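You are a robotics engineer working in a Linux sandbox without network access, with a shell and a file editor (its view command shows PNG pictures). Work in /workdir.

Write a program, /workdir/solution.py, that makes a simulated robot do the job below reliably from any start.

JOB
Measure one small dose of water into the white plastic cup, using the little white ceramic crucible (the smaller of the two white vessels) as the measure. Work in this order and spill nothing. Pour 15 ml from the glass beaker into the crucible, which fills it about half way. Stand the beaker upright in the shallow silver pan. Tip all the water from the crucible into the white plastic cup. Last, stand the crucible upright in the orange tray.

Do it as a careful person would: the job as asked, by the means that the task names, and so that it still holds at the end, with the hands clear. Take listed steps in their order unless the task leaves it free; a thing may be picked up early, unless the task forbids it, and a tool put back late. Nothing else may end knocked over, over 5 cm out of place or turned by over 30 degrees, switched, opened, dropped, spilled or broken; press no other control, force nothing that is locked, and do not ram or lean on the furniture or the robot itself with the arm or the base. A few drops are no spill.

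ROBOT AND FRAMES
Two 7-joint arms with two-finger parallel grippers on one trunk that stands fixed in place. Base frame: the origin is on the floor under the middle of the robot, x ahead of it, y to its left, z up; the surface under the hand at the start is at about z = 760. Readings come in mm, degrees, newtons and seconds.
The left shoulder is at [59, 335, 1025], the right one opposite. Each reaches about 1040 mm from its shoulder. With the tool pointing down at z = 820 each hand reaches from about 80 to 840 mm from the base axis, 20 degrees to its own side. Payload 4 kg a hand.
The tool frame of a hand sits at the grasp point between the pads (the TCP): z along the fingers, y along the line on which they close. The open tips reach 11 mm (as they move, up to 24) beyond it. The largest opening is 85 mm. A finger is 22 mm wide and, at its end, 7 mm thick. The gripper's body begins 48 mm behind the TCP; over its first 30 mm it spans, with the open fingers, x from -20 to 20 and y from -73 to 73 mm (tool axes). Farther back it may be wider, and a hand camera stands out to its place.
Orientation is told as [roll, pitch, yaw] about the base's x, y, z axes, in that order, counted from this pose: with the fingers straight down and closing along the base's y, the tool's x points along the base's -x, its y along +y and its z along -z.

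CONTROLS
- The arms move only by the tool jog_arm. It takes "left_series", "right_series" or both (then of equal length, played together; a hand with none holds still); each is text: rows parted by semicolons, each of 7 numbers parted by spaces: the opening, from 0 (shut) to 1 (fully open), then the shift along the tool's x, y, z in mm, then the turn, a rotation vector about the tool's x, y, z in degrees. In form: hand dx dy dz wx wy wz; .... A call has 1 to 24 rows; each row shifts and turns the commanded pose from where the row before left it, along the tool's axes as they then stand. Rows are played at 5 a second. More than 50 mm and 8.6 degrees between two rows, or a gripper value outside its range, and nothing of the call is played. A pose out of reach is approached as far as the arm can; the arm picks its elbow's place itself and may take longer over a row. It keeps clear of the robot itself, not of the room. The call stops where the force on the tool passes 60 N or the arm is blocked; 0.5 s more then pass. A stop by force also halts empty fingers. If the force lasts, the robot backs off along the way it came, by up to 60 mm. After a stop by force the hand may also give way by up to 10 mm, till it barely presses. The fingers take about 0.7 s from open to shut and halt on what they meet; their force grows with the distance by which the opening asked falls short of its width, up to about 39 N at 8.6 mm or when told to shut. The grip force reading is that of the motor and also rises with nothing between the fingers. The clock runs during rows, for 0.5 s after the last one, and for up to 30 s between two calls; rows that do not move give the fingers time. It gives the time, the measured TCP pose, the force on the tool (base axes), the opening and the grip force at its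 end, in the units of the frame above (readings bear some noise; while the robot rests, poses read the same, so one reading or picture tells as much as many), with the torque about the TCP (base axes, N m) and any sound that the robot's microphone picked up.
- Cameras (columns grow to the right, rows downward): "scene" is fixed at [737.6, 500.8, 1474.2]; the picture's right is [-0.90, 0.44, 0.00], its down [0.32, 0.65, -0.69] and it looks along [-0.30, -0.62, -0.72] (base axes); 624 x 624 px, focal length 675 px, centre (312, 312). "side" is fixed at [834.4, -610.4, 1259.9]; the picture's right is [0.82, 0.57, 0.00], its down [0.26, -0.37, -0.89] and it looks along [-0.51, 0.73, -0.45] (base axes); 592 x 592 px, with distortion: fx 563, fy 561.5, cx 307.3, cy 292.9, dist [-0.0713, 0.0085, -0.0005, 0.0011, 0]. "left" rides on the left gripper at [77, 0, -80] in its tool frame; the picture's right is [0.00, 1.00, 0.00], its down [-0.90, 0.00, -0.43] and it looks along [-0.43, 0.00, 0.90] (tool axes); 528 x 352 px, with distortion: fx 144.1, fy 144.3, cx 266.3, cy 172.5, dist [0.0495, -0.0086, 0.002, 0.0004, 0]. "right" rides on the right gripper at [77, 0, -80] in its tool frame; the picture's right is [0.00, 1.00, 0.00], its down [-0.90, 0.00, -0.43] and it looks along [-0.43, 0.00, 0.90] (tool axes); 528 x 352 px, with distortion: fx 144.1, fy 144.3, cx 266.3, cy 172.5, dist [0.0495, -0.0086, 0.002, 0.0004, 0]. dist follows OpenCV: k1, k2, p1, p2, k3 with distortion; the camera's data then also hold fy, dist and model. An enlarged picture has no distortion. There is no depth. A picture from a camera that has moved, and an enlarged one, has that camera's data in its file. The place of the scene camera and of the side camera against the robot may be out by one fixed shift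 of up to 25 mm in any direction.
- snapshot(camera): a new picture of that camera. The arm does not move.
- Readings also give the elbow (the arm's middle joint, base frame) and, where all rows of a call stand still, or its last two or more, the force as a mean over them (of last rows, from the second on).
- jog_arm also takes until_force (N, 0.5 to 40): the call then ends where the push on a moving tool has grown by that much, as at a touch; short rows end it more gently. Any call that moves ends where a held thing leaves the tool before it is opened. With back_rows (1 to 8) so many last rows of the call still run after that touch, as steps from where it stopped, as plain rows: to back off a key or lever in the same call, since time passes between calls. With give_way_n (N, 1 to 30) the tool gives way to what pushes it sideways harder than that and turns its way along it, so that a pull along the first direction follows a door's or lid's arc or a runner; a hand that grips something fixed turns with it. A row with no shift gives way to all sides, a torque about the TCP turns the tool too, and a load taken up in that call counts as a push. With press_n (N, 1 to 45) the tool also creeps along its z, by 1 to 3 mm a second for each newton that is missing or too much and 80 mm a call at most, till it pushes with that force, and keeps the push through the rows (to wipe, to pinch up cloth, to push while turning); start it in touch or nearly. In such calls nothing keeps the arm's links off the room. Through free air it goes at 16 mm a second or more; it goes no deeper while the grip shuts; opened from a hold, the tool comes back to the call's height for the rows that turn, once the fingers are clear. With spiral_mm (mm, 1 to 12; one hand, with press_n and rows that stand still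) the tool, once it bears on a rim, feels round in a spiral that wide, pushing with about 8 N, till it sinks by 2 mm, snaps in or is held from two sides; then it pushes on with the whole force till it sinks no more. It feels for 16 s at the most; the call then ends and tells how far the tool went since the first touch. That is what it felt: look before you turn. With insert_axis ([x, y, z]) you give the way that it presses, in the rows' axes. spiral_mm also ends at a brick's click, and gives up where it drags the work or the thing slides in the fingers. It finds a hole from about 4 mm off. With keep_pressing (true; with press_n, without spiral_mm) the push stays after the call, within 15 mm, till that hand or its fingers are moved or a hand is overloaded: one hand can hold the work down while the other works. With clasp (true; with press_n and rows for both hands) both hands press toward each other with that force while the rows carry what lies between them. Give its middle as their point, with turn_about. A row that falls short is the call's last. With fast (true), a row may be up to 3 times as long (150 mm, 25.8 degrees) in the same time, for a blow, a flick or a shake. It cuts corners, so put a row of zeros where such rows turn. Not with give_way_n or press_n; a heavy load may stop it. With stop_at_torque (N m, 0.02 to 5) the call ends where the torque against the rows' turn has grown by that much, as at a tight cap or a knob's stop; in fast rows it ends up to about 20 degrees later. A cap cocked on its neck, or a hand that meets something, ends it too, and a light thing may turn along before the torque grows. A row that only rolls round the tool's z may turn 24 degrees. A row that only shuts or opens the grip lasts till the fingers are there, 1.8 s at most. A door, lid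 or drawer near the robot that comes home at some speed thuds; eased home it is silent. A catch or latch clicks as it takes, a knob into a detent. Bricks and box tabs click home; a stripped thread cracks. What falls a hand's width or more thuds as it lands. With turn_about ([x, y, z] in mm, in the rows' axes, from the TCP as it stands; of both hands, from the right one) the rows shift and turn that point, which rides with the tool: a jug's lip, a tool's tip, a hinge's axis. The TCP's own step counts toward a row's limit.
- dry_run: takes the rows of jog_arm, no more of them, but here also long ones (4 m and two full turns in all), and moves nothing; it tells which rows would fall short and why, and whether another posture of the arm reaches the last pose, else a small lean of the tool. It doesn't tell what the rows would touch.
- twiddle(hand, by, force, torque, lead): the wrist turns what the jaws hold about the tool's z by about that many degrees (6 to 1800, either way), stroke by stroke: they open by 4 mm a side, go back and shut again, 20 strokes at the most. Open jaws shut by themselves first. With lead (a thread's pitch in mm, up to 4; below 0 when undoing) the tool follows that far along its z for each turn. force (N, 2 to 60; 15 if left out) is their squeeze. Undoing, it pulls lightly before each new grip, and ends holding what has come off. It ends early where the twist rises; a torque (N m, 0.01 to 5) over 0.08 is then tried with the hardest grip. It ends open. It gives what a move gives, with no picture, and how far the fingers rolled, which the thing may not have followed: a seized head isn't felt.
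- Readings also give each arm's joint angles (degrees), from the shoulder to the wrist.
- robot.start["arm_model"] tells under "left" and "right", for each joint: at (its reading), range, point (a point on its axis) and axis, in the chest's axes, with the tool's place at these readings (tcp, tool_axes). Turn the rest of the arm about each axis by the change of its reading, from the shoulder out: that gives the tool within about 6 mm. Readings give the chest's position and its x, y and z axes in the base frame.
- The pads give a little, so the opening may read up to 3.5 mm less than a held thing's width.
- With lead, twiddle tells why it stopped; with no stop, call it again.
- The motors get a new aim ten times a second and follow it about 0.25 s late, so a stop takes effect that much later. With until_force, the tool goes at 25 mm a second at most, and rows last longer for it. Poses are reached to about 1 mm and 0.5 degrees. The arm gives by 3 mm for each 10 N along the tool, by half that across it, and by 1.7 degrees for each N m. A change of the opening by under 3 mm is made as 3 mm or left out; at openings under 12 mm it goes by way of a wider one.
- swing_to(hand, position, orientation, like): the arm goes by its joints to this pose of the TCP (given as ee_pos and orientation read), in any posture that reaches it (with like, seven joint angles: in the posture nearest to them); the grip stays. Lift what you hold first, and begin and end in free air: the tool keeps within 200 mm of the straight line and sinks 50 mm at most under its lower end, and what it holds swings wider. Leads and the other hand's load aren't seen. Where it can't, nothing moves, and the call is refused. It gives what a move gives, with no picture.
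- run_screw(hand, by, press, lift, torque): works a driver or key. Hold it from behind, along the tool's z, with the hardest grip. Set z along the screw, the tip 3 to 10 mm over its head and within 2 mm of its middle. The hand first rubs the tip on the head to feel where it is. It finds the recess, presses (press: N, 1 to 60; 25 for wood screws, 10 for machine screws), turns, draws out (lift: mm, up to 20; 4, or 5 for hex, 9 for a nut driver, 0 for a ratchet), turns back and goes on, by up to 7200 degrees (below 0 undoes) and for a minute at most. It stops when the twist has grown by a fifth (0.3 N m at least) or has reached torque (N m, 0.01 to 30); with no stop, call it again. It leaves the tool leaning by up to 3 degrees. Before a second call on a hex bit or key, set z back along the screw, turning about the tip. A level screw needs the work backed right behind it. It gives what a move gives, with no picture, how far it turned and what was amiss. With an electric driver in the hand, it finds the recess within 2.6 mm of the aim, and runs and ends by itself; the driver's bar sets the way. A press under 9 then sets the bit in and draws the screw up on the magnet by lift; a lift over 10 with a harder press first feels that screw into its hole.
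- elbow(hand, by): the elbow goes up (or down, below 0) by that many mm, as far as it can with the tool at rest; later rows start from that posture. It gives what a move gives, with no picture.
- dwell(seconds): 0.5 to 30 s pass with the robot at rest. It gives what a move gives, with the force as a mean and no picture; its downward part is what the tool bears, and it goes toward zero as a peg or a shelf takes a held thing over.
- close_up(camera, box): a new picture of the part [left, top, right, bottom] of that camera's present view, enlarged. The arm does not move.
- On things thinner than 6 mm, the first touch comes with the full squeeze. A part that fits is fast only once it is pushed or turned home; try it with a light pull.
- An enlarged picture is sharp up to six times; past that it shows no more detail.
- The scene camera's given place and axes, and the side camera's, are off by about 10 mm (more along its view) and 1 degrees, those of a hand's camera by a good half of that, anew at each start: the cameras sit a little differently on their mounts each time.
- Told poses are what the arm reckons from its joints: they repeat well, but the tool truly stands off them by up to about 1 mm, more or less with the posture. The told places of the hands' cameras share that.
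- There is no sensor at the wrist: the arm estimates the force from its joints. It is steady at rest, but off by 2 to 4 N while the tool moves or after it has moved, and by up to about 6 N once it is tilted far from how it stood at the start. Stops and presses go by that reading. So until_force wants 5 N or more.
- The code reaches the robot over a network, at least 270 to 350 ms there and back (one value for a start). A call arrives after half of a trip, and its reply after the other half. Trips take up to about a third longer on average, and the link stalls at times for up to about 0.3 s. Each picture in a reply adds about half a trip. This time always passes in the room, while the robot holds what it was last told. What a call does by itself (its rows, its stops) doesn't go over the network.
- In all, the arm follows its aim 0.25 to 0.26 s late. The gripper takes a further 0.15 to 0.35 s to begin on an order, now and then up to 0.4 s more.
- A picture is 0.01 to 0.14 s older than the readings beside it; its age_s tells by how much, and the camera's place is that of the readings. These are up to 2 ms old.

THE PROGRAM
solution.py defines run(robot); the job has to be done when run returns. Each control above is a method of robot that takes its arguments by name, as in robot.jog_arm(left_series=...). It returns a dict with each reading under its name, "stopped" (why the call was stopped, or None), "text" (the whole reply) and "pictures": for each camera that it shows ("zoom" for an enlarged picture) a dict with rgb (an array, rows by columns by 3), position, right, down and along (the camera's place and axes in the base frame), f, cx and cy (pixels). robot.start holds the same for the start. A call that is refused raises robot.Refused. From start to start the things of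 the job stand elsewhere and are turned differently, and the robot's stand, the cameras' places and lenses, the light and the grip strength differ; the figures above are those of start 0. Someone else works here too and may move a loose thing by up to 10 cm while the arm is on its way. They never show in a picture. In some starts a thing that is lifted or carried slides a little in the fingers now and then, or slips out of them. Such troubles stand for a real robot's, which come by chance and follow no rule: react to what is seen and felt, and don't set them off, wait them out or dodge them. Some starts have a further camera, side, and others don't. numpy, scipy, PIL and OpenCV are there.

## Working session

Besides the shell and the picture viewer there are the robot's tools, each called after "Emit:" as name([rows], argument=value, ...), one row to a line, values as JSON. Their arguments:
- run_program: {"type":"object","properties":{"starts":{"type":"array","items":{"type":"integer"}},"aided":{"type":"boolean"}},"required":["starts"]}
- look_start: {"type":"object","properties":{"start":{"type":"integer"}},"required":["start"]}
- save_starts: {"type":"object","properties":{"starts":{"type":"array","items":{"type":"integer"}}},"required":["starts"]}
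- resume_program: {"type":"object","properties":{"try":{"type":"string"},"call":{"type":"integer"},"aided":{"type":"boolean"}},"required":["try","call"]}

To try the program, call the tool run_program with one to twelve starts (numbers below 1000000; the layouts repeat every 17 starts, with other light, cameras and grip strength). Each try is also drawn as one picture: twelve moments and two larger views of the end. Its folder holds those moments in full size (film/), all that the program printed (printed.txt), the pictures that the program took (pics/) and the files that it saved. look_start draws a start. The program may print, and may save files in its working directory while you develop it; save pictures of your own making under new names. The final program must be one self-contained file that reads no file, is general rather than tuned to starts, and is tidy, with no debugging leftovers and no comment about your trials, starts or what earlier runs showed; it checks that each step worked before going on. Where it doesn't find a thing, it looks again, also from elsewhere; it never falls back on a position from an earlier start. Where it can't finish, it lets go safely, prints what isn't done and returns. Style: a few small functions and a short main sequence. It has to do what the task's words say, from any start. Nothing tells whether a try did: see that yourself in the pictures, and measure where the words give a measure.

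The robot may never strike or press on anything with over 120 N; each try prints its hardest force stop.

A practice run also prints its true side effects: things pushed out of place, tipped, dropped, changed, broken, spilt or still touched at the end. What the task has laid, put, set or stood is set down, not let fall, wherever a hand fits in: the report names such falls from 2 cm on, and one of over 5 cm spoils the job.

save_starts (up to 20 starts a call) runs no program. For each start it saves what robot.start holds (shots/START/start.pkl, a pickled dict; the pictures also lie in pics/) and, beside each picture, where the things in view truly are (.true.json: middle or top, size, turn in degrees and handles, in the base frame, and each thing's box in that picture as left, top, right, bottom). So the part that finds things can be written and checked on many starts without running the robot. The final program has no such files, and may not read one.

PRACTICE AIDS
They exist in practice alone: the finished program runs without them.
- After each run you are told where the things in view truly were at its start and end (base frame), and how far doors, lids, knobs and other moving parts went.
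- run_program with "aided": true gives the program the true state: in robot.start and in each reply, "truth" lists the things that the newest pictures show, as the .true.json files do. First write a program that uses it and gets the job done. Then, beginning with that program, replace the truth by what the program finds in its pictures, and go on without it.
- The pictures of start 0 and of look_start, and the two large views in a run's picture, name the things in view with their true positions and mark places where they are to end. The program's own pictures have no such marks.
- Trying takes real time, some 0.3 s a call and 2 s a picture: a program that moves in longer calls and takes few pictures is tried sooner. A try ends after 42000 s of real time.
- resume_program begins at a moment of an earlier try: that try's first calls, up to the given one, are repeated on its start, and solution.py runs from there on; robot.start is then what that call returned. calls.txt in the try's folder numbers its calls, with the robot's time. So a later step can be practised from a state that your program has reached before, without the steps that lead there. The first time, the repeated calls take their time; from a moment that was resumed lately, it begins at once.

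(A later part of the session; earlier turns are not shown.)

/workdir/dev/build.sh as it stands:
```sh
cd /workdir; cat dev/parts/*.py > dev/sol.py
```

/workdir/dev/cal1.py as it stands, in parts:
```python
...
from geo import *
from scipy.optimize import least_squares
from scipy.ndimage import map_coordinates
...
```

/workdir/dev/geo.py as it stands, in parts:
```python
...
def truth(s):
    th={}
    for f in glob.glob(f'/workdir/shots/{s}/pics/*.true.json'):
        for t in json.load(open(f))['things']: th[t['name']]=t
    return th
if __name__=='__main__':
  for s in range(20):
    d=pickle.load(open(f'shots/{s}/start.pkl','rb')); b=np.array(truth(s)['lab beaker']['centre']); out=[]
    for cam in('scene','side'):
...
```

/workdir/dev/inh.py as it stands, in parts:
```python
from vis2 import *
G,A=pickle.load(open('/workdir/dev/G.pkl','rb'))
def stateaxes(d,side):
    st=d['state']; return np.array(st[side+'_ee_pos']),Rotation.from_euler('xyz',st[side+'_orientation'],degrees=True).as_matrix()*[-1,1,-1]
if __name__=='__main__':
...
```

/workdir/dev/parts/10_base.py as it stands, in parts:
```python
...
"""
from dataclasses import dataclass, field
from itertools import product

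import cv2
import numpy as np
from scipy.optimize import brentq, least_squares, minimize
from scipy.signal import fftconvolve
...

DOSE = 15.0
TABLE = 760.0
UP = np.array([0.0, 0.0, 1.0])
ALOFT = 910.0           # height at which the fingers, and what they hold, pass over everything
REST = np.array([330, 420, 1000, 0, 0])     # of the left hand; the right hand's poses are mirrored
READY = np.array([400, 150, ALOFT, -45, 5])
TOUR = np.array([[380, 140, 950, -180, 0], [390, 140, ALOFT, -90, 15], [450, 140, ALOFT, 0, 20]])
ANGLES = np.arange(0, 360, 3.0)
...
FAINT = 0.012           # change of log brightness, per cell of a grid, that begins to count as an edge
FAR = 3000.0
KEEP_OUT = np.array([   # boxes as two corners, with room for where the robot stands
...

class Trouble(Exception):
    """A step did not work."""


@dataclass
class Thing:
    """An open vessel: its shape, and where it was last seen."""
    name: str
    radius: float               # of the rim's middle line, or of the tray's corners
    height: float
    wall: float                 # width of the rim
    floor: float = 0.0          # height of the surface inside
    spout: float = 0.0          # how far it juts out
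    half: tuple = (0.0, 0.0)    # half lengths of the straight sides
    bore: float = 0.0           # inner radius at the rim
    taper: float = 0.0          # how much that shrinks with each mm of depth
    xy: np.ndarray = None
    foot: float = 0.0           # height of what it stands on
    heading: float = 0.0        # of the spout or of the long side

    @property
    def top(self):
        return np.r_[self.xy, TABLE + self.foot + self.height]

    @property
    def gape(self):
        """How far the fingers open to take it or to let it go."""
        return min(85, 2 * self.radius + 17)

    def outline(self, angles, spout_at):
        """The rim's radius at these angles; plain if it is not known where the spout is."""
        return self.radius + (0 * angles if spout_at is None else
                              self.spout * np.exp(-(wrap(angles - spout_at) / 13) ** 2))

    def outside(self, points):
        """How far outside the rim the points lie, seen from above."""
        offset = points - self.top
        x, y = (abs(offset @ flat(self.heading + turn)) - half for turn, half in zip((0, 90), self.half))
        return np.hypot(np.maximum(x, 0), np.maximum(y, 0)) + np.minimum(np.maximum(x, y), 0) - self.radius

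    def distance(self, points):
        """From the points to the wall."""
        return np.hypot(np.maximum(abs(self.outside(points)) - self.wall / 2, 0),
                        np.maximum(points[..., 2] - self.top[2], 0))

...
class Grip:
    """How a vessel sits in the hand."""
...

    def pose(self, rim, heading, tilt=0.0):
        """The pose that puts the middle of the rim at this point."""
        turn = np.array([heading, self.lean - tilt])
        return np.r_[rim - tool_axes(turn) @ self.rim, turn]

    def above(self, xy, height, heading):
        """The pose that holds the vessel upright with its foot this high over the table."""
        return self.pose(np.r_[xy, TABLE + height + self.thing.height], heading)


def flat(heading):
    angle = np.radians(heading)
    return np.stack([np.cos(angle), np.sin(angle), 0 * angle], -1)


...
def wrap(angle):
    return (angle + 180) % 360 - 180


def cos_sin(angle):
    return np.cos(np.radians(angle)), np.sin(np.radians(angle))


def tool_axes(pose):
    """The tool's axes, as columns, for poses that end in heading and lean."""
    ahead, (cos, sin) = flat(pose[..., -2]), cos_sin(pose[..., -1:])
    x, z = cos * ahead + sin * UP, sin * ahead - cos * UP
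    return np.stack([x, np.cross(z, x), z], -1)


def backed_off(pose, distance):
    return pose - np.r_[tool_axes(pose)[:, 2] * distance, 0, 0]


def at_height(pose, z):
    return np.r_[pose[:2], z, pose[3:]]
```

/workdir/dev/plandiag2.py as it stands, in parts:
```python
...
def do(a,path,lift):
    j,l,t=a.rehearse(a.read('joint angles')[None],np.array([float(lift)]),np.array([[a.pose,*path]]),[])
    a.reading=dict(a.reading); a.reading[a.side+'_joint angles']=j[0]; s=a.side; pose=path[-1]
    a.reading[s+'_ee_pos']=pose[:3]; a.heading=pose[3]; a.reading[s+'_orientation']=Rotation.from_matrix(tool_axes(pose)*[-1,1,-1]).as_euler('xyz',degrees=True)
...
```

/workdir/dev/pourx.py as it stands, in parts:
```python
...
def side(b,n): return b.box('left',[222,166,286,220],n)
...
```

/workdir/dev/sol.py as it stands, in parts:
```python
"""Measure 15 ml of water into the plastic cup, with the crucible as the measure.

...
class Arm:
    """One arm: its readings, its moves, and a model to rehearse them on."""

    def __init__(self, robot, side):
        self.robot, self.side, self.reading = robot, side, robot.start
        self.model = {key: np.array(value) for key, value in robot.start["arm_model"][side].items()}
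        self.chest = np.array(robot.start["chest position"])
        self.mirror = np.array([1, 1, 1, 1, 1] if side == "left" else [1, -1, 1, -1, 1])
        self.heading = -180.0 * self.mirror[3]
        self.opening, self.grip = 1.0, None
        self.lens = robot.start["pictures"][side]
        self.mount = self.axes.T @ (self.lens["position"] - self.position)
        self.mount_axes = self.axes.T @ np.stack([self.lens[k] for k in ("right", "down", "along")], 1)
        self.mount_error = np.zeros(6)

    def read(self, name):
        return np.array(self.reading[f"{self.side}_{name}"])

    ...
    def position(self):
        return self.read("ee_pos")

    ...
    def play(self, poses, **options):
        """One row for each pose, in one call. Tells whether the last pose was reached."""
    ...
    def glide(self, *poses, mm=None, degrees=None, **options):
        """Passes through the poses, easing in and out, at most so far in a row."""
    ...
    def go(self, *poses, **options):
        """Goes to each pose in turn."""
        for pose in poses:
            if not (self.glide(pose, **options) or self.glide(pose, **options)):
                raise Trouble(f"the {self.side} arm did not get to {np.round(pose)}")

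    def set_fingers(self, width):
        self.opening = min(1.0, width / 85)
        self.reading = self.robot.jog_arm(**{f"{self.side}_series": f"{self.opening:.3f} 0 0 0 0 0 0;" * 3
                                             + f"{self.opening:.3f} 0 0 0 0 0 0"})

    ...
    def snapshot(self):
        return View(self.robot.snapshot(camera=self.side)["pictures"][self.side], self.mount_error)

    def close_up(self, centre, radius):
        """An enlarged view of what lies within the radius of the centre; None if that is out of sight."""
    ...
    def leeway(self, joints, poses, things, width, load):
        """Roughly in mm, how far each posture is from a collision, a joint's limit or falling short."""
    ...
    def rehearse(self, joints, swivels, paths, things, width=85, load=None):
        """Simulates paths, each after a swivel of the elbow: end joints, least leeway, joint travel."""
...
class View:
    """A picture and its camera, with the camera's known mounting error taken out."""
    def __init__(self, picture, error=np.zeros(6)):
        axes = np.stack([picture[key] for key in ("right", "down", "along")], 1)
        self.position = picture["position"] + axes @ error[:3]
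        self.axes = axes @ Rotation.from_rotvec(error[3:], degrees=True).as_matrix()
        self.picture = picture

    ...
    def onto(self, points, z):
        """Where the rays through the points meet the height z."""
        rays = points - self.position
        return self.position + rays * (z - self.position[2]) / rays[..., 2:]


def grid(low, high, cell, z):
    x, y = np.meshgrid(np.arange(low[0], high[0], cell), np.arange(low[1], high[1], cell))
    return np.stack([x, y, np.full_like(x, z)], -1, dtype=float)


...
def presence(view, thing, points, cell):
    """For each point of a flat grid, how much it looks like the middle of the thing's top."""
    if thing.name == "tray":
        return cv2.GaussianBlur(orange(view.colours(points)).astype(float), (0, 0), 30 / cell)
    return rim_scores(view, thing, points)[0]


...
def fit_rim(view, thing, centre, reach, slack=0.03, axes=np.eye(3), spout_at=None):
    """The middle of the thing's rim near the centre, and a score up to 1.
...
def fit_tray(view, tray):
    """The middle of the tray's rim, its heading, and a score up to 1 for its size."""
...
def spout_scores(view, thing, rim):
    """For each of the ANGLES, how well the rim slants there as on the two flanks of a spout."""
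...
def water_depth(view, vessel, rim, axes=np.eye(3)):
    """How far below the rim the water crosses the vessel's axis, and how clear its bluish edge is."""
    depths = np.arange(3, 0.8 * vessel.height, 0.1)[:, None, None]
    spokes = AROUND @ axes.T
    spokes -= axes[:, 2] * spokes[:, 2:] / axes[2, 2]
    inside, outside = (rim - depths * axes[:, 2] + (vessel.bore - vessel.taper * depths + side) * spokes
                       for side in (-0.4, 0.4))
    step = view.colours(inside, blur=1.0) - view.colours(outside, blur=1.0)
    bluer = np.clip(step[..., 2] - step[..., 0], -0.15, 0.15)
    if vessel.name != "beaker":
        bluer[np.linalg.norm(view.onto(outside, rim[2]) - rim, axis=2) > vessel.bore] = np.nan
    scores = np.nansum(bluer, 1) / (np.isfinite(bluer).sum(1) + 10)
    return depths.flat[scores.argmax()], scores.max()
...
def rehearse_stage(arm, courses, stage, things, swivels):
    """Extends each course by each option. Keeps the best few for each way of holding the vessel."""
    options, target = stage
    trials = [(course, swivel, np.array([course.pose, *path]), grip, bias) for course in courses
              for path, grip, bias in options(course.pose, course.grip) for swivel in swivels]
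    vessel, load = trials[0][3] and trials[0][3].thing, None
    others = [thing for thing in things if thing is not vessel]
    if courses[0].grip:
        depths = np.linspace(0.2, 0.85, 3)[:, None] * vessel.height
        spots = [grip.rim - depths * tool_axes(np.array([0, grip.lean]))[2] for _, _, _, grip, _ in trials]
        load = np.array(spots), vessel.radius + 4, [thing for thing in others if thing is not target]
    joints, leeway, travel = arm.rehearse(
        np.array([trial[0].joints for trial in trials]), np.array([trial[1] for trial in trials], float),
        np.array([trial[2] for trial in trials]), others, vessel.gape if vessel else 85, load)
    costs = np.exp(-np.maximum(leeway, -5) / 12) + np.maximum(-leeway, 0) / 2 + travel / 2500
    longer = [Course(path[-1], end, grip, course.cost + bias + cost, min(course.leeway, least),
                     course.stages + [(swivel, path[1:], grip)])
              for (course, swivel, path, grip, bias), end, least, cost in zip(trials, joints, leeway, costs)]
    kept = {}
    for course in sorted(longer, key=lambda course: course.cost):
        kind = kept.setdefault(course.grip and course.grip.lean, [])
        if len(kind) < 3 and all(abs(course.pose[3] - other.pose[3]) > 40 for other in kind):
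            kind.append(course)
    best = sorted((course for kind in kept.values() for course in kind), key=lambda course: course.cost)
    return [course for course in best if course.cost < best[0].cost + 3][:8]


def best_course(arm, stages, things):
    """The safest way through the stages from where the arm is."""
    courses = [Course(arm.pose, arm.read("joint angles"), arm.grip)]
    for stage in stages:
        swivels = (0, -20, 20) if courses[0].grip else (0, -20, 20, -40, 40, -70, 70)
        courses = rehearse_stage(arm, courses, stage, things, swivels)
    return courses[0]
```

```bash
cd /workdir; python3 - <<'EOF'
p='dev/parts/10_base.py'; s=open(p).read()
old=s[s.index('class Trouble'):s.index('    @property\n    def top')]
new='''class Trouble(Exception):
    """A step did not work."""


class Moved(Trouble):
    """The thing that the arm was heading for is not where it was last seen."""


class Slipped(Trouble):
    """The vessel does not sit well in the hand."""


@dataclass(eq=False)
class Thing:
    """An open vessel: its shape, and what was last seen of it."""
    name: str
    radius: float = 0.0         # of the rim's middle line, or of the tray's corners
    height: float = 0.0
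    wall: float = 0.0           # width of the rim
    floor: float = 0.0          # height of the surface inside
    spout: float = 0.0          # how far it juts out
    half: tuple = (0.0, 0.0)    # half lengths of the straight sides
    bore: float = 0.0           # inner radius at the rim
    taper: float = 0.0          # how much that shrinks with each mm of depth
    hold: float = 0.0           # how far below the rim the fingers take it
    xy: np.ndarray = None
    foot: float = 0.0           # height of what it stands on
    heading: float = 0.0        # of the spout or of the long side
    spout_votes: np.ndarray = 0
    depths: list = field(default_factory=list)      # readings of how far its water lies below the rim

'''
s=s.replace(old,new)
s=s.replace('''    def outline(self''','''    @property
    def depth(self):
        """How far its water lies below the rim; half full until that has been seen."""
        return np.median(self.depths or self.height / 2)

    @property
    def brim(self):
        """The tilt at which the water reaches the lip."""
        return np.degrees(np.arctan2(self.depth, self.radius + self.spout))

    def room(self, depth):
        """The volume from the rim down to this depth."""
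        narrow = self.bore - self.taper * depth
        return np.pi * depth * (self.bore ** 2 + self.bore * narrow + narrow ** 2) / 3000

    def outline(self''')
s=s.replace('''FAR = 3000.0''','''SURE = 0.3              # the score from which a rim counts as found
FAR = 3000.0''').replace('DOSE = 15.0\n','DOSE = 15.0\nCRUCIBLE_VOLUME = 26.3\n').replace("TOUR = np","WORK_AREA = (300, -370), (870, 380)\nTOUR = np")
open(p,'w').write(s)

p='dev/parts/20_arm.py'; s=open(p).read()
s=s.replace('''    def __init__(self, robot, side):
        self.robot, self.side, self.reading = robot, side, robot.start''','''    def __init__(self, robot, side, things):
        self.robot, self.side, self.things, self.reading = robot, side, things, robot.start''')
open(p,'w').write(s)

p='dev/parts/40_plan.py'; s=open(p).read()
new_head='''@dataclass
class Step:
    """A step of the job: the ways in which the arm could do it, and what to do along the chosen one."""
    paths: Callable
    target: object
    action: Callable = None


@dataclass
class Course:
    """A rehearsed way through one or more steps."""
    pose: np.ndarray
    joints: np.ndarray
    grip: Grip
    cost: float = 0.0
    leeway: float = np.inf
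    legs: list = field(default_factory=list)        # (swivel of the elbow, path, grip) for each step


def headings(pose, step=15):
    """Headings that the wrist may be able to turn to."""
    return pose[3] + np.arange(-270, 271, step)


def between(pose, end, share):
    """A waypoint in front of the wall cabinet, with a share of the turn done."""
    x, y = (pose[:2] + end[:2]) / 2
    return np.r_[min(x, 390), np.clip(y, -220, 220), ALOFT, pose[3:] + share * (end - pose)[3:]]


def short_of(grip, target, heading):
    """The pose aloft from which the target shows beyond the held vessel."""
    return at_height(grip.above(target.xy - (60 + 1.5 * grip.lean) * flat(heading)[:2], 0, heading), ALOFT)


def tilts(vessel):
    """Those on the way to pouring: carried, waiting, and on to the steepest."""
    steep = (vessel.brim, vessel.brim + 12) if vessel.spout else (50, 80, 110)
    return max(vessel.brim - 20, 0), max(vessel.brim - 9, 0), *steep


def tilted(grip, target, heading, tilt):
    """The pose that has the held vessel's lip over the target, as low as is safe."""
    vessel, (cos, sin) = grip.thing, cos_sin(tilt)
    reach = vessel.radius + vessel.wall / 2 + vessel.spout
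    if vessel.spout:
        height = max(3 + vessel.height * cos - vessel.spout * sin, target.height + 12) + max(0, 38 - tilt)
    else:
        height = target.height + max(5 + vessel.height * cos - 8 * sin, 10)
    lip = np.r_[target.xy, TABLE + height] - 3 * flat(heading)
    return grip.pose(lip - reach * (cos * flat(heading) - sin * UP), heading, tilt)


def free_paths(end, pose, grip):
    """To a pose, with whatever is held kept upright."""
    end = np.r_[end[:4], grip.lean] if grip else end
    for share in (0.1, 0.5, 0.9):
        yield [between(pose, end, share), end], grip, 0


def grasp_paths(vessel, pose, _):
    """Over the vessel, down beside it, and in along the fingers."""
    turns = vessel.heading + np.array([-360, 0, 360]) if vessel.spout else headings(pose, 20)
    leans = (30, 40, 20, 10, 0) if vessel.spout else (45, 35, 55)
    for heading, lean, share in product(turns, leans, (0.2, 0.8)):
        grip = Grip(vessel, lean, vessel.hold * tool_axes(np.array([0, lean]))[2])
        held = grip.above(vessel.xy, vessel.foot, heading)
        near = backed_off(held, 75)
        over = at_height(near, ALOFT)
        if abs(heading - pose[3]) < 330:
            yield [between(pose, over, share), over, near, held], grip, abs(lean - leans[0]) / 100


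def pour_paths(target, pose, grip):
    """Across upright, round to a heading while beginning to tip, down, over, and back."""
    for heading, swing in product(headings(pose), (-70, 0, 70)):
        curve = [tilted(grip, target, heading, tilt) for tilt in tilts(grip.thing)]
        turned = at_height(curve[0], ALOFT)
        path = [at_height(pose, ALOFT), short_of(grip, target, heading + swing), turned, *curve, curve[0], turned]
        yield path, grip, abs(swing) / 1000


def place_paths(target, pose, grip):
    """Upright, across to where the target is in view, over it, down, and out."""
    for heading, swing in product(headings(pose), (-70, 0, 70)):
        risen = np.r_[pose[:2], ALOFT, pose[3] + swing, grip.lean]
        down = grip.above(target.xy, target.floor, heading)
        out = backed_off(down, 75)
        path = [risen, short_of(grip, target, heading), at_height(down, ALOFT), down, out, at_height(out, ALOFT)]
        yield path, grip, abs(swing) / 1000


def rehearse_step(arm, courses, step):
    """Extends each course by each path. Keeps the best few for each way of holding the vessel."""
    swivels = (0, -20, 20) if courses[0].grip else (0, -20, 20, -40, 40, -70, 70)
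    trials = [(course, swivel, np.array([course.pose, *path]), grip, bias) for course in courses
              for path, grip, bias in step.paths(step.target, course.pose, course.grip) for swivel in swivels]
    vessel, load = trials[0][3] and trials[0][3].thing, None
    others = [thing for thing in arm.things if thing is not vessel]
    if courses[0].grip:
        depths = np.linspace(0.2, 0.85, 3)[:, None] * vessel.height
        spots = [grip.rim - depths * grip.up for _, _, _, grip, _ in trials]
        load = np.array(spots), vessel.radius + 4, [thing for thing in others if thing is not step.target]
'''
s=new_head+s[s.index('    joints, leeway, travel = arm.rehearse('):s.index('def best_course')]+'''def best_course(arm, steps):
    """The safest way through the steps from where the arm is."""
    courses = [Course(arm.pose, arm.read("joint angles"), arm.grip)]
    for step in steps:
        courses = rehearse_step(arm, courses, step)
    return courses[0]


def begin(arm, steps):
    """Readies the elbow for the first of the steps. Gives its path and the grip."""
    course = best_course(arm, steps)
    if course.leeway < -10:
        raise Trouble(f"the {arm.side} arm has no clear way")
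    swivel, path, grip = course.legs[0]
    arm.swivel(swivel)
    return path, grip


def travel(arm, pose):
    arm.go(*begin(arm, [Step(free_paths, pose * arm.mirror)])[0])


'''
s=s.replace('course.stages','course.legs')
open(p,'w').write(s)
p='dev/parts/10_base.py'; s=open(p).read()
s=s.replace("from itertools import product\n","from itertools import product\nfrom typing import Callable\n").replace("import brentq, least_squares, minimize","import least_squares")
s=s.replace('''    def pose(self, rim''','''    @property
    def up(self):
        """The vessel's axis, in tool axes."""
        return tool_axes(np.array([0, self.lean]))[2]

    def pose(self, rim''')
open(p,'w').write(s)
p='dev/parts/30_vision.py'; s=open(p).read()
s=s.replace('if vessel.name != "beaker":','if not vessel.spout:')+'\n\n'
open(p,'w').write(s)
EOF
cat > dev/parts/50_look.py <<'EOF'
def fixed_views(robot):
    return [View(robot.snapshot(camera=name)["pictures"][name])
            for name in ("scene", "side") if name in robot.start["pictures"]]


def guess(views, thing, others):
    """Puts the thing where it shows best in all the views, apart from where the others stand."""
    points, votes = grid(*WORK_AREA, 2, TABLE + thing.height), 0
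    slop = cv2.getStructuringElement(cv2.MORPH_ELLIPSE, (19, 19))
    for view in views:
        votes = votes + cv2.GaussianBlur(cv2.dilate(presence(view, thing, points, 2), slop), (0, 0), 3)
    for other in others:
        votes[other.outside(points) < thing.radius] = -np.inf
    thing.xy, thing.foot, thing.spout_votes = points.reshape(-1, 3)[votes.argmax(), :2], 0.0, 0


def sight(arm, thing, reach, sure=SURE):
    """Measures a standing thing within reach of its last place. Gives the view and the rim, if it shows."""
    view = arm.close_up(thing.top, thing.radius + np.hypot(*thing.half) + 0.8 * reach)
    if view is None:
        return None
    if thing.name == "tray":
        rim, heading, score = fit_tray(view, thing)
    else:
        (rim, score), heading = fit_rim(view, thing, thing.top, reach, 0.03 if arm.mount_error.any() else 0.06), 0
    if score < sure:
        return None
    if thing.spout:
        thing.spout_votes = 0.6 * thing.spout_votes + spout_scores(view, thing, rim)
        heading = ANGLES[thing.spout_votes.argmax()]
        depth, clear = water_depth(view, thing, fit_rim(view, thing, rim, 3, spout_at=heading)[0])
        thing.depths += [depth] * int(clear / 0.025)
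    thing.xy, thing.heading = view.onto(rim, thing.top[2])[:2], wrap(heading)
    return view, rim


def calibrate(arm, sightings):
    """Finds how the camera is really mounted, from things seen from several sides."""
    def misses(unknown):
        result = [unknown[:6] / [5, 5, 5, 0.5, 0.5, 0.5]]
        for thing, view, rim in sightings:
            seen, true = (rim - view.position) @ view.axes, View(view.picture, unknown[:6])
            place = np.r_[unknown[6:].reshape(-1, 2)[arm.things.index(thing)], thing.top[2]]
            ray, distance = (place - true.position) @ true.axes, np.linalg.norm(seen)
            result += [np.cross(ray, seen) / distance / 0.6, [100 * (np.linalg.norm(ray) / distance - 1)]]
        return np.concatenate(result)

    unknown = np.r_[np.zeros(6), np.ravel([thing.xy for thing in arm.things])]
    for loss in ("soft_l1", "cauchy"):
        unknown = least_squares(misses, unknown, loss=loss).x
    arm.mount_error = unknown[:6]
    for thing, xy in zip(arm.things, unknown[6:].reshape(-1, 2)):
        thing.xy = xy


def survey(arms):
    """Finds all the things, and calibrates each hand's camera on them."""
    robot, things, seen = arms[0].robot, arms[0].things, set()
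    for arm in arms:
        arm.go(np.r_[(REST * arm.mirror)[:3], arm.pose[3:]])
    views = [View(picture) for picture in robot.start["pictures"].values()] + fixed_views(robot)
    for arm in arms:
        sightings = []
        for pose in TOUR:
            arm.go(pose * arm.mirror)
            views.append(arm.snapshot())
            for index, thing in enumerate(things):
                if thing not in seen:
                    guess(views, thing, {*seen, *things[:index]})
                sighting = sight(arm, thing, 30)
                if sighting:
                    seen.add(thing)
                    sightings += [] if thing.name == "tray" else [(thing, *sighting)]
        calibrate(arm, sightings)
        travel(arm, REST)
    for thing in set(things) - seen:
        arm = arms[0] if thing.xy[1] > 0 else arms[1]
        find(arm, thing)
        travel(arm, REST)


def find(arm, thing):
    """Looks for a thing at its last place and all over the desk, from here and then from elsewhere."""
    others = [other for other in arm.things if other is not thing and not (arm.grip and other is arm.grip.thing)]
    last, views = (thing.xy, thing.foot), []
    for lookout in (None, READY, *TOUR[::-1]):
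        if lookout is not None:
            with suppress(Trouble):
                travel(arm, lookout)
        thing.xy, thing.foot = last
        if sight(arm, thing, 20):
            return
        views += [arm.snapshot(), *fixed_views(arm.robot)]
        guess(views, thing, others)
        if sight(arm, thing, 30):
            return
    raise Trouble(f"the {thing.name} is not to be seen")


def confirm(arm, thing, shift=15, sure=SURE):
    """Measures a thing again, and makes sure that it stands within the shift of its last place."""
    last = thing.xy
    sighting = sight(arm, thing, 15, sure)
    if not sighting or np.linalg.norm(thing.xy - last) > shift:
        raise Moved(f"the {thing.name} is not where it was")
    return sighting


def check_grip(arm):
    """Measures where the vessel sits in the hand. Gives the view, its rim and its axes."""
    grip, vessel = arm.grip, arm.grip.thing
    rim, axes = arm.position + arm.axes @ grip.rim, arm.axes @ tool_axes(np.array([0, grip.lean])).T
    view = arm.close_up(rim, vessel.radius + 12)
    rim, score = fit_rim(view, vessel, rim, 12, 0.12, axes, 0)
    in_hand = (rim - arm.position) @ arm.axes * [1, 0, 1]
    slide = np.linalg.norm(in_hand - vessel.hold * grip.up)
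    if score < 0.8 * SURE or slide > vessel.hold / 3 + 4 or abs(arm.read("gripper_width") - 2 * vessel.radius) > 6:
        raise Slipped(f"the {vessel.name} has slipped")
    grip.rim = in_hand
    return view, rim, axes


EOF
cat > dev/parts/60_job.py <<'EOF'
def rise(arm):
    """Brings the hand aloft from wherever it is, and what it holds upright."""
    if arm.grip:
        arm.go(at_height(arm.pose, ALOFT), mm=14)
        arm.go(np.r_[arm.pose[:4], arm.grip.lean])
    elif arm.pose[2] < ALOFT - 5:
        arm.go(backed_off(arm.pose, min(75, ALOFT - arm.pose[2])), mm=15)
        arm.go(at_height(arm.pose, ALOFT))


def touch_down(arm, down, margin):
    """Lowers the vessel by feel from the margin over the pose. Gives how much higher it came to stand."""
    arm.go(at_height(down, max(arm.pose[2], down[2])), at_height(down, min(arm.pose[2], down[2] + margin)))
    arm.glide(at_height(down, down[2] - 7), mm=margin / 8, until_force=6)
    return arm.pose[2] - down[2]


def release(arm):
    arm.set_fingers(arm.grip.thing.gape)
    arm.grip = None
    rise(arm)


def put_back(arm):
    """Stands whatever is still in the hand where it was taken from, and lets go."""
    grip, vessel = arm.grip, arm.grip.thing
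    if arm.read("gripper_width") > vessel.radius:
        if np.linalg.norm(arm.position[:2] - vessel.xy) > 20:
            rise(arm)
            path, _ = begin(arm, [Step(place_paths, Thing("spot", xy=vessel.xy, floor=vessel.foot))])
            arm.go(*path[:3])
        touch_down(arm, grip.above(vessel.xy, vessel.foot, arm.pose[3]), 45)
    release(arm)


def take(arm, vessel, path, grip):
    """Grasps the vessel and lifts it, looking at each stage."""
    heading = path[-1][3]
    arm.set_fingers(vessel.gape)
    arm.go(*path[:2])
    confirm(arm, vessel)
    if vessel.spout:
        heading += wrap(vessel.heading - heading)
    if abs(heading - path[-1][3]) > 12:
        raise Moved("the spout points another way")
    arm.go(backed_off(grip.above(vessel.xy, vessel.foot, heading), 75))
    confirm(arm, vessel)
    held = grip.above(vessel.xy, vessel.foot, heading)
    arm.go(backed_off(held, 70))
    if not arm.glide(held, mm=8, until_force=10):
        raise Moved(f"something is in the way to the {vessel.name}")
    confirm(arm, vessel, shift=4)
    arm.set_fingers(0)
    arm.grip = grip
    for height, speed in ((held[2] + 15, 5), (held[2] + 40, 8), (ALOFT, 14)):
        arm.glide(at_height(held, height), mm=speed)
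        check_grip(arm)


def hover(arm, target, path):
    """Brings the held vessel's lip over the target, tipped not quite enough to run. Gives the heading."""
    heading = path[2][3]
    arm.go(*path[:2])
    confirm(arm, target)
    check_grip(arm)
    carried, waiting = (tilted(arm.grip, target, heading, tilt) for tilt in tilts(arm.grip.thing)[:2])
    arm.go(at_height(carried, ALOFT))
    check_grip(arm)
    arm.go(carried, waiting, mm=12, degrees=3)
    return heading


def content(crucible, view, rim, axes=np.eye(3)):
    """Reads the crucible's level. Gives its water in ml."""
    depth, clear = water_depth(view, crucible, rim, axes)
    crucible.depths = [depth] if clear > 0.03 else []
    return CRUCIBLE_VOLUME - crucible.room(depth) if crucible.depths else 0.0


def burst(arm, crucible, heading, beyond):
    """Tips the beaker briskly so many degrees beyond where the water reaches its lip, and back."""
    waiting, peak = tilts(arm.grip.thing)[1], arm.grip.thing.brim + beyond
    series = [*np.arange(peak, waiting, -3)[::-1], *np.arange(peak, waiting, -4), waiting]
    arm.play([tilted(arm.grip, crucible, heading, tilt) for tilt in series])


def beyond_for(volume):
    """The size of the burst that pours this volume."""
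    return 2.3 + (volume / 0.073) ** 0.4


def measure_out(arm, crucible, path, grip):
    """Pours the dose in bursts. Each falls a little short, and what it gave corrects the next."""
    beaker, heading, correction = grip.thing, hover(arm, crucible, path), 0.0
    volume = content(crucible, *confirm(arm, crucible))
    for _ in range(6):
        if volume > DOSE - 1.3:
            break
        check_grip(arm)
        arm.go(tilted(grip, crucible, heading, tilts(beaker)[1]), mm=5)
        confirm(arm, crucible, shift=3)
        beyond = beyond_for(0.9 * (DOSE - volume)) + correction
        burst(arm, crucible, heading, beyond)
        arm.robot.dwell(seconds=1)
        gained = max(content(crucible, *confirm(arm, crucible)) - volume, 0)
        correction = min(beyond - beyond_for(gained), correction + 1.5)
        beaker.depths = [beaker.depth + gained / beaker.room(1)]
        volume += gained
    print(f"{volume:.1f} ml are in the crucible")
    if volume <= DOSE - 1.3:
        raise Trouble("the crucible does not fill")
    arm.go(tilted(grip, crucible, heading, tilts(beaker)[0]), path[-1], mm=12, degrees=3)


def tip_out(arm, cup, path, grip):
    """Empties the crucible into the cup."""
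    crucible, heading = grip.thing, hover(arm, cup, path)
    for _ in range(3):
        check_grip(arm)
        confirm(arm, cup, sure=0.6 * SURE)
        curve = [tilted(grip, cup, heading, tilt) for tilt in tilts(crucible)[1:]]
        arm.go(curve[0], mm=5)
        arm.glide(*curve[1:], mm=12, degrees=5)
        arm.robot.dwell(seconds=3)
        arm.glide(*curve[::-1], mm=12, degrees=7)
        if content(crucible, *check_grip(arm)) < 1:
            return arm.go(path[-1])
    raise Trouble("the crucible does not empty")


def stand(arm, base, path, grip):
    """Stands the held vessel on the base, lets go, and sees that it is there."""
    vessel = grip.thing
    arm.go(*path[:2])
    if base.height:
        confirm(arm, base)
    check_grip(arm)
    down = grip.above(base.xy, base.floor, path[3][3])
    arm.go(at_height(down, ALOFT), at_height(down, down[2] + 40))
    check_grip(arm)
    if touch_down(arm, grip.above(base.xy, base.floor, path[3][3]), 14) > 6:
        raise Moved(f"something is in the way over the {base.name}")
    vessel.xy, vessel.foot, vessel.spout_votes = base.xy, base.floor, 0
    release(arm)
    find(arm, vessel)
    if base.height:
        arm.go(path[1])
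        find(arm, base)
        if base.outside(vessel.top) > -0.9 * vessel.radius:
            vessel.foot = 0.0
            raise Moved(f"the {vessel.name} is not in the {base.name}")


def handle(arm, vessel, steps):
    """Takes the vessel and does the steps with it, striking off each that is done."""
    grasp = Step(grasp_paths, vessel, take)
    travel(arm, READY)
    for _ in range(12):
        step = steps[0] if arm.grip else grasp
        path, grip = begin(arm, steps if arm.grip else [grasp, *steps])
        try:
            step.action(arm, step.target, path, grip)
        except Moved as trouble:
            print(f"Looking again: {trouble}")
            rise(arm)
            find(arm, step.target)
        except Slipped as trouble:
            print(f"Taking it afresh: {trouble}")
            put_back(arm)
            find(arm, vessel)
        else:
            if step is not grasp:
                steps.pop(0)
        if not steps:
            travel(arm, READY)
            return travel(arm, REST)
    raise Trouble(f"the {vessel.name} gives too much trouble")


def fitter_arm(arms, vessel, steps):
    """The arm that has the safer way through the steps, and its leeway."""
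    courses = [best_course(arm, [Step(free_paths, READY * arm.mirror), Step(grasp_paths, vessel), *steps])
               for arm in arms]
    arm, course = min(zip(arms, courses), key=lambda pair: pair[1].cost)
    return arm, course.leeway


def free_spot(things):
    """A clear place on the desk that both arms reach well."""
    points = grid((440, -150), (560, 50), 10, TABLE).reshape(-1, 3)
    room = np.min([thing.outside(points) for thing in things], 0)
    best = np.argmax(np.minimum(room, 100) - np.linalg.norm(points[:, :2] - [480, -60], axis=1) / 5)
    return Thing("spot", xy=points[best, :2])


def run(robot):
    tray = Thing("tray", 3, 24, 2, floor=4, half=(53.5, 33.5))
    beaker = Thing("beaker", 34.5, 95, 1.7, spout=3.7, bore=33, hold=27)
    pan = Thing("pan", 44.3, 15, 0.7, floor=4)
    cup = Thing("cup", 31.6, 61, 0.8)
    crucible = Thing("crucible", 20.15, 40, 1.4, bore=17.95, taper=0.115, hold=9)
    things = [tray, beaker, pan, cup, crucible]
    arms = [Arm(robot, side, things) for side in ("left", "right")]
    with_beaker = [Step(pour_paths, crucible, measure_out), Step(place_paths, pan, stand)]
    with_crucible = [Step(pour_paths, cup, tip_out), Step(place_paths, tray, stand)]
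    try:
        survey(arms)
        if fitter_arm(arms, beaker, with_beaker)[1] < 0:
            closer = [Step(place_paths, free_spot(things), stand)]
            handle(fitter_arm(arms, crucible, closer)[0], crucible, closer)
        handle(fitter_arm(arms, beaker, with_beaker)[0], beaker, with_beaker)
        handle(fitter_arm(arms, crucible, with_crucible)[0], crucible, with_crucible)
    except (Trouble, robot.Refused) as trouble:
        print(f"Stopped: {trouble}. Not done:",
              ", ".join(f"{step.action.__name__} ({step.target.name})" for step in with_beaker + with_crucible))
        for arm in arms:
            with suppress(Trouble, robot.Refused):
                put_back(arm) if arm.grip else rise(arm)
EOF
sed -i 's/^from dataclasses/from contextlib import suppress\nfrom dataclasses/' dev/parts/10_base.py; sh dev/build.sh; python3 -c "
import sys; sys.path.insert(0,'dev'); import sol"; wc -l dev/sol.py
```

```text
962 dev/sol.py
```

```bash
cd /workdir; df -h /workdir | tail -1; cat > dev/harness.py <<'EOF'
import sys,pickle,time,os,shutil,importlib.util,traceback; sys.path.insert(0,'/workdir/dev')
import numpy as np
shutil.copy('/workdir/dev/sol.py','sol_used.py')
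spec=importlib.util.spec_from_file_location('sol','sol_used.py'); sol=importlib.util.module_from_spec(spec); sys.modules['sol']=sol; spec.loader.exec_module(sol)
NM={'beaker':'lab beaker','crucible':'crucible','cup':'plastic cup','pan':'weighing pan','tray':'small sample tray'}
np.set_printoptions(suppress=True,precision=1,linewidth=250)
START=int(os.getcwd().split('start')[-1].split('_')[0])
class S: stack=[]; R=None; ctx={}; last={}
def log(*a): print(S.R.n,'%.0f'%S.R.last['clock'],'/'.join(S.stack),*a,file=S.R.ev,flush=True)
class Proxy:
    def __init__(s,robot):
        s.r=robot; s.start=robot.start; s.Refused=robot.Refused; s.n=0; s.truth={}; s.last=robot.start; s.log=open('log.txt','w'); s.ev=open('ev.txt','w'); s.see(robot.start)
        pickle.dump(robot.start,open('start.pkl','wb'))
    def see(s,r):
        t=r.get('truth') or []
        if isinstance(t,dict): t=t.get('things',[])
        for x in t: s.truth[x['name']]=x
    def __getattr__(s,name):
        def call(**kw):
            try: r=getattr(s.r,name)(**kw)
            except s.Refused as e: log('REFUSED',name,e); raise
            s.n+=1; s.see(r)
            if r.get('pictures'):
                pickle.dump(dict(pic=list(r['pictures'].values())[0],state={k:v for k,v in s.last.items() if k!='pictures'},truth=dict(s.truth),kw=kw,ctx=dict(S.ctx)),open('p%03d_%s_%s_%s.pkl'%(s.n,'-'.join(x[:5] for x in S.stack),kw['camera'],S.ctx.get('name','')),'wb'))
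            else:
                s.last=r; h=kw.get('hand') or ('left' if 'left_series' in kw else 'right')
                if h+'_ee_pos' in r: print(s.n,'%.1f'%r['clock'],'/'.join(S.stack),name,h,r[h+'_ee_pos'],r[h+'_orientation'],r[h+'_joint angles'],r[h+'_gripper_width'],r[h+'_wrist_force'],r['stopped'],r.get('sound',''),file=s.log,flush=True)
                if r['stopped'] and 'touch_down' not in S.stack: log('STOPPED',r['stopped'])
            return r
        return call
def hook(name,before=None,after=None,push=True):
    f=getattr(sol,name)
    def g(*a,**k):
        if push: S.stack.append(name)
        try:
            if before: before(*a,**k)
            r=f(*a,**k)
            if after: after(r,*a,**k)
            return r
        except sol.Trouble as e:
            if not getattr(e,'told',0): e.told=1; log('RAISE',type(e).__name__,e)
            raise
        finally:
            if push: S.stack.pop()
    setattr(sol,name,g)
def true_xy(t):
    x=S.R.truth.get(NM.get(t.name))
    return None if not x else np.array(x['centre'][:2])-(2*sol.flat(x['yaw']+180)[:2] if t.spout else 0)
def thingd(t): return dict(t.__dict__,depths=list(t.depths))
def b_sight(arm,t,reach,*a,**k): S.ctx=dict(name=t.name,thing=thingd(t),err=arm.mount_error,reach=reach); S.last.clear()
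def a_sight(r,arm,t,*a,**k):
    q=true_xy(t); x=S.R.truth.get(NM[t.name])
    log('sight',arm.side[0],t.name,'OK' if r else 'no','sc %.2f'%S.last.get('sc',-1),t.xy,'' if q is None else 'err %s'%(t.xy-q),'dz %.1f'%(r[1][2]-t.top[2]) if r else '',
        ('head %.0f/%.0f depth %s'%(t.heading,sol.wrap(x['yaw']+180) if x else 999,S.last.get('wd')) if r and t.spout else '')); S.ctx={}
def a_fit(r,*a,**k): S.last.setdefault('sc',r[-1]); S.last['c']=r[0]
def a_wd(r,*a,**k): S.last['wd']='%.1f(%.0f)'%(r[0],r[1]*1000)
def b_grip(arm): g=arm.grip; S.ctx=dict(name=g.thing.name,thing=thingd(g.thing),err=arm.mount_error,grip=(g.lean,g.rim)); S.last.clear(); S.arm=arm
def a_grip(r,arm):
    g=arm.grip; x=S.R.truth.get(NM[g.thing.name]); ax=r[2]; e=''
    if x: e='err %s tilt %s/%.0f'%(ax.T@(r[1]-(np.array(x['centre'])+ax[:,2]*(g.thing.height/2+.3)-(2*ax[:,0] if g.thing.spout else 0))),x.get('tilt'),g.lean-arm.pose[4])
    log('grip',g.thing.name,'sc %.2f'%S.last['sc'],'slide',sol.tool_axes(np.array([0,g.lean]))@(g.rim-g.thing.hold*g.up),'w',arm.read('gripper_width'),e); S.ctx={}
def a_course(c,arm,steps):
    if len(steps)>1 or c.grip or c.leeway<5: log('plan',arm.side,'cost %.2f lee %.0f lean %s'%(c.cost,c.leeway,c.grip and c.grip.lean),*['(%d h%d)'%(l,p[-1][3]) for l,p,g in c.legs])
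def install():
    for n in('survey','find','take','measure_out','tip_out','stand','put_back'): hook(n)
    hook('sight',b_sight,a_sight,False); hook('check_grip',b_grip,a_grip,False)
    hook('fit_rim',None,a_fit,False); hook('fit_tray',None,a_fit,False); hook('water_depth',None,a_wd,False)
    hook('guess',None,lambda r,v,t,o: (true_xy(t) is None or np.linalg.norm(t.xy-true_xy(t))>25 or 'find' in S.stack) and log('guess',t.name,t.xy,true_xy(t)),False)
    hook('calibrate',None,lambda r,arm,s: log('calib',arm.side,len(s),arm.mount_error,*[(t.xy-true_xy(t)) for t in arm.things if true_xy(t) is not None]),False)
    hook('best_course',None,a_course,False)
    hook('content',None,lambda r,*a: log('CONTENT %.1f'%r,S.last['wd']),False)
    hook('burst',lambda arm,c,h,b: log('BURST beyond %.1f brim %.1f depth %.1f'%(b,arm.grip.thing.brim,arm.grip.thing.depth)))
    hook('touch_down',None,lambda r,arm,*a: log('touch %.1f'%r,arm.reading['stopped']))
def run(robot):
    install(); S.R=Proxy(robot); t0=time.time()
    try: sol.run(S.R)
    except Exception: traceback.print_exc(file=sys.stdout); raise
    print('calls',S.R.n,'clock %.0f'%S.R.last['clock'],'real %.0f'%(time.time()-t0))
EOF
cat > solution.py <<'EOF'
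import sys; sys.path.insert(0,'/workdir/dev')
from harness import run
EOF
cat > dev/plantest.py <<'EOF'
import sys,pickle,time; sys.path.insert(0,'/workdir/dev')
from sol import *
from geo import truth
np.set_printoptions(suppress=True,precision=0,linewidth=200)
class R: pass
def mk():
    return dict(tray=Thing('tray',3,24,2,4,half=(53.5,33.5)),beaker=Thing('beaker',34.5,95,1.7,spout=3.7,bore=33,hold=27),pan=Thing('pan',44.3,15,0.7,4),cup=Thing('cup',31.6,61,0.8),crucible=Thing('crucible',20.15,40,1.4,bore=17.95,taper=.115,hold=9))
NM={'beaker':'lab beaker','crucible':'crucible','cup':'plastic cup','pan':'weighing pan','tray':'small sample tray'}
def setup(s):
    r=R(); r.start=pickle.load(open(f'/workdir/shots/{s}/start.pkl','rb')); T=mk(); tr=truth(s)
    for k,t in T.items(): t.xy=np.array(tr[NM[k]]['centre'][:2]); t.heading=wrap(tr[NM[k]]['yaw']+180)
    return r,T
def setj(arm,j,pose):
    arm.reading=dict(arm.reading); s=arm.side
    arm.reading[s+'_joint angles']=j; arm.reading[s+'_ee_pos']=pose[:3]; arm.heading=pose[3]
    arm.reading[s+'_orientation']=Rotation.from_matrix(tool_axes(pose)*[-1,1,-1]).as_euler('xyz',degrees=True)
def put(arm,pose):
    j=arm.read('joint angles')[None]; j,l,t=arm.rehearse(j,np.zeros(1),np.array([[arm.pose,pose]]),[]); setj(arm,j[0],pose); return l[0]
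def toured(r,T,side):
    a=Arm(r,side,list(T.values())); l=[put(a,np.r_[(REST*a.mirror)[:3],a.pose[3:]])]+[put(a,p*a.mirror) for p in TOUR]
    c=best_course(a,[Step(free_paths,REST*a.mirror)]); setj(a,c.joints,c.pose); return a,np.array(l+[c.leeway])
def desc(c): return 'cost %.2f lee %.0f lean %d '%(c.cost,c.leeway,c.grip.lean)+' '.join('(%d h%d)'%(l,p[-1][3]) for l,p,g in c.legs)
def bjob(T): return [Step(grasp_paths,T['beaker']),Step(pour_paths,T['crucible']),Step(place_paths,T['pan'])]
def cjob(T): return [Step(grasp_paths,T['crucible']),Step(pour_paths,T['cup']),Step(place_paths,T['tray'])]
if __name__=='__main__':
  for s in range(17):
    r,T=setup(s); T['beaker'].depths=[45]; t0=time.time(); (L,l1),(Rt,l2)=toured(r,T,'left'),toured(r,T,'right')
    c=[best_course(a,[Step(free_paths,READY*a.mirror)]+bjob(T)) for a in (L,Rt)]; T['beaker'].xy=T['pan'].xy; T['crucible'].depths=[12]
    c+=[best_course(a,[Step(free_paths,READY*a.mirror)]+cjob(T)) for a in (L,Rt)]
    print(s,l1,l2,'| bL %.0f bR'%c[0].leeway,desc(c[1]),'| cL',desc(c[2]),'cR %.0f'%c[3].leeway,'%.0fs'%(time.time()-t0),flush=True)
EOF
cd dev; python3 plantest.py
```

```text
/dev/vda        252G  2.2G   80G   3% /
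0 [-40. -27.  31.  29.  19.] [-40. -27.  31.  29.  32.] | bL 18 bR cost 1.23 lee 15 lean 0 (0 h45) (0 h190) (-20 h-50) (0 h-95) | cL cost 1.50 lee 11 lean 35 (0 h-45) (0 h-95) (-20 h-110) (0 h40) cR -513 15s
1 [-40. -27.  31.  29.  19.] [-39. -27.  31.  29.  33.] | bL 4 bR cost 1.64 lee 8 lean 0 (0 h45) (20 h200) (20 h170) (0 h170) | cL cost 1.51 lee 8 lean 45 (0 h-45) (-20 h65) (-20 h35) (-20 h-25) cR -52 15s
2 [-40. -27.  31.  29.  19.] [-38. -25.  31.  30.  33.] | bL -580 bR cost 166.90 lee -244 lean 10 (0 h45) (0 h8) (0 h-97) (20 h-22) | cL cost 1.32 lee 13 lean 45 (0 h-45) (0 h-35) (0 h-140) (0 h85) cR 11 11s
3 [-36. -23.  31.  30.  19.] [-39. -26.  31.  29.  33.] | bL 5 bR cost 0.88 lee 23 lean 40 (0 h45) (0 h-92) (20 h58) (0 h58) | cL cost 1.26 lee 14 lean 45 (0 h-45) (-40 h5) (-20 h65) (20 h20) cR 10 19s
4 [ 24.  25.  24. -43.  19.] [-40. -27.  31.  29.  32.] | bL -38 bR cost 1.17 lee 10 lean 40 (0 h45) (0 h5) (0 h125) (0 h95) | cL cost 14.24 lee -23 lean 45 (0 h-45) (0 h-115) (-20 h-130) (20 h-145) cR -327 16s
5 [-40. -28.  31.  29.  19.] [-11.  -4.  31.  30.  33.] | bL -245 bR cost 1.17 lee 12 lean 30 (0 h45) (40 h4) (0 h4) (20 h19) | cL cost 1.22 lee 14 lean 45 (0 h-45) (-40 h5) (-20 h65) (0 h50) cR 8 16s
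6 [-40. -27.  31.  29.  19.] [-35. -21.  31.  30.  33.] | bL 18 bR cost 1.04 lee 16 lean 20 (0 h45) (0 h-81) (0 h-36) (-20 h-81) | cL cost 3.61 lee -2 lean 35 (0 h-45) (0 h-75) (0 h-90) (0 h-105) cR -566 16s
7 [-40. -27.  31.  29.  19.] [-40. -27.  31.  29.  32.] | bL 14 bR cost 0.93 lee 16 lean 40 (0 h45) (20 h-61) (20 h-31) (0 h-31) | cL cost 6.09 lee -7 lean 35 (0 h-45) (0 h-55) (-20 h-100) (0 h-55) cR -432 16s
8 [-40. -28.  31.  28.  19.] [27. 34. 31. 30. 33.] | bL -1405 bR cost 0.52 lee 25 lean 30 (0 h45) (0 h53) (20 h98) (0 h98) | cL cost 1.67 lee 6 lean 45 (0 h-45) (-20 h-75) (0 h-150) (-20 h105) cR 10 14s
9 [-40. -28.  31.  28.  19.] [-39. -26.  31.  29.  33.] | bL -309 bR cost 1.38 lee 13 lean 20 (0 h45) (20 h184) (0 h49) (20 h79) | cL cost 1.94 lee 1 lean 35 (0 h-45) (0 h-95) (0 h-95) (0 h40) cR -554 14s
10 [-37. -24.  31.  30.  19.] [-40. -28.  31.  29.  32.] | bL 20 bR cost 0.87 lee 19 lean 30 (0 h45) (0 h-106) (0 h89) (20 h59) | cL cost 1.61 lee 5 lean 35 (0 h-45) (0 h-135) (0 h-135) (0 h-75) cR -297 18s
11 [-40. -27.  31.  29.  19.] [-40. -28.  31.  29.  32.] | bL 13 bR cost 159.99 lee -221 lean 10 (0 h45) (0 h-63) (-20 h162) (20 h72) | cL cost 13.17 lee -20 lean 35 (0 h-45) (0 h25) (20 h-185) (0 h-80) cR -446 16s
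12 [-40. -27.  31.  29.  19.] [-40. -27.  31.  29.  32.] | bL 20 bR cost 1.85 lee 9 lean 10 (0 h45) (0 h-103) (-20 h-73) (-20 h-88) | cL cost 1.16 lee 14 lean 45 (0 h-45) (0 h-95) (0 h-110) (-20 h-20) cR -123 17s
13 [-40. -28.  31.  29.  19.] [-40. -28.  31.  28.  32.] | bL 20 bR cost 1.43 lee 10 lean 20 (0 h45) (0 h-161) (0 h79) (0 h34) | cL cost 1.41 lee 9 lean 35 (0 h-45) (-20 h25) (0 h40) (0 h-5) cR -1 19s
14 [-40. -28.  31.  29.  19.] [-39. -26.  31.  29.  33.] | bL 6 bR cost 1.06 lee 15 lean 20 (0 h45) (20 h192) (0 h117) (20 h102) | cL cost 1.40 lee 8 lean 45 (0 h-45) (0 h-115) (-20 h-145) (0 h-40) cR 9 18s
15 [-40. -28.  31.  28.  19.] [-39. -26.  31.  29.  33.] | bL -1118 bR cost 1.95 lee 9 lean 10 (0 h45) (40 h171) (0 h141) (20 h21) | cL cost 1.91 lee 1 lean 35 (0 h-45) (-20 h-95) (0 h-95) (0 h-110) cR -500 15s
16 [-40. -28.  31.  28.  19.] [-39. -27.  31.  29.  33.] | bL -913 bR cost 1.56 lee 11 lean 10 (0 h45) (40 h132) (0 h117) (20 h87) | cL cost 1.10 lee 14 lean 45 (0 h-45) (0 h-115) (0 h-100) (0 h-85) cR -20 15s
```

```bash
cd /workdir/dev; cat > pt2.py <<'EOF'
from plantest import *
import sol
def mkpour(arr,back):
  def pour_paths(target, pose, grip):
    for heading, swing in product(headings(pose), (-70, 0, 70)):
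        curve = [tilted(grip, target, heading, tilt) for tilt in tilts(grip.thing)]
        turned = at_height(curve[0], ALOFT)
        arrival=at_height(grip.above(target.xy - arr * flat(heading + swing)[:2], 0, heading + swing), ALOFT)
        path = [at_height(pose, ALOFT), arrival, turned-np.r_[back*flat(heading),0,0],turned, *curve, curve[0], turned]
        yield path, grip, abs(swing) / 1000
  return pour_paths
for s in (4,6,7,9,11,15):
    r,T=setup(s); T['beaker'].depths=[45]
    for side in('left','right'):
        a=Arm(r,side,list(T.values())); print(side,np.array([put(a,p*a.mirror) for p in [np.array([350,300,1080,-180,0.]),*TOUR]]),end=' ')
    (L,l1),(Rt,l2)=toured(r,T,'left'),toured(r,T,'right'); T['beaker'].xy=T['pan'].xy; T['crucible'].depths=[12]; print(s)
    for arr,back in((40,0),(40,50),(0,60)):
        o=''
        for a in (L,Rt)[:1+(s==4)]:
            J=cjob(T); J[1].paths=mkpour(arr,back); o+=' | '+desc(best_course(a,[Step(free_paths,READY*a.mirror)]+J))
        print('   ',arr,back,o,flush=True)
EOF
python3 pt2.py
```

```text
left [ 24.  25.  23. -47.] right [-5.  4. 31. 29.] 4
    40 0  | cost 12.06 lee -19 lean 45 (0 h-45) (0 h-115) (0 h-160) (20 h-85) | cost 240.58 lee -322 lean 35 (0 h45) (40 h115) (0 h-35) (20 h25)
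    40 50  | cost 12.05 lee -18 lean 45 (0 h-45) (0 h-115) (0 h-160) (20 h-85) | cost 197.65 lee -316 lean 55 (0 h45) (0 h75) (0 h-30) (20 h-15)
    0 60  | cost 11.93 lee -18 lean 45 (0 h-45) (0 h-115) (0 h-160) (20 h-145) | cost 233.53 lee -453 lean 55 (0 h45) (-20 h15) (20 h135) (20 h150)
left [-6.  4. 31. 29.] right [-13.  14.  31.  30.] 6
    40 0  | cost 2.68 lee -1 lean 35 (0 h-45) (-20 h-135) (0 h-105) (-20 h15)
    40 50  | cost 3.19 lee -2 lean 35 (0 h-45) (-20 h-135) (0 h-90) (-20 h15)
    0 60  | cost 7.00 lee -9 lean 35 (0 h-45) (-20 h-135) (0 h-90) (-20 h15)
left [-6.  4. 31. 29.] right [-6.  4. 31. 29.] 7
    40 0  | cost 4.52 lee -4 lean 35 (0 h-45) (0 h-55) (0 h-85) (0 h-55)
    40 50  | cost 6.93 lee -9 lean 35 (0 h-45) (0 h-55) (0 h-100) (0 h-55)
    0 60  | cost 6.93 lee -9 lean 35 (0 h-45) (0 h-55) (0 h-100) (0 h-55)
left [-3.  4. 31. 28.] right [-7.  4. 31. 30.] 9
    40 0  | cost 1.86 lee 1 lean 35 (0 h-45) (0 h-95) (0 h-95) (0 h40)
    40 50  | cost 1.86 lee 1 lean 35 (0 h-45) (0 h-95) (0 h-95) (0 h40)
    0 60  | cost 1.88 lee 1 lean 35 (0 h-45) (0 h-95) (0 h-95) (0 h40)
left [-5.  4. 31. 29.] right [-5.  4. 31. 29.] 11
    40 0  | cost 13.11 lee -20 lean 35 (0 h-45) (0 h25) (20 h-185) (0 h-80)
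    40 50  | cost 13.12 lee -20 lean 35 (0 h-45) (0 h25) (20 h-185) (0 h-80)
    0 60  | cost 13.11 lee -20 lean 35 (0 h-45) (0 h25) (20 h-185) (0 h-80)
left [-4.  4. 31. 28.] right [-8.  5. 31. 30.] 15
    40 0  | cost 1.25 lee 14 lean 35 (0 h-45) (-20 h-95) (0 h-140) (0 h-110)
    40 50  | cost 1.25 lee 14 lean 35 (0 h-45) (-20 h-95) (0 h-140) (0 h-110)
    0 60  | cost 1.26 lee 14 lean 35 (0 h-45) (-20 h-95) (0 h-140) (0 h-110)
```

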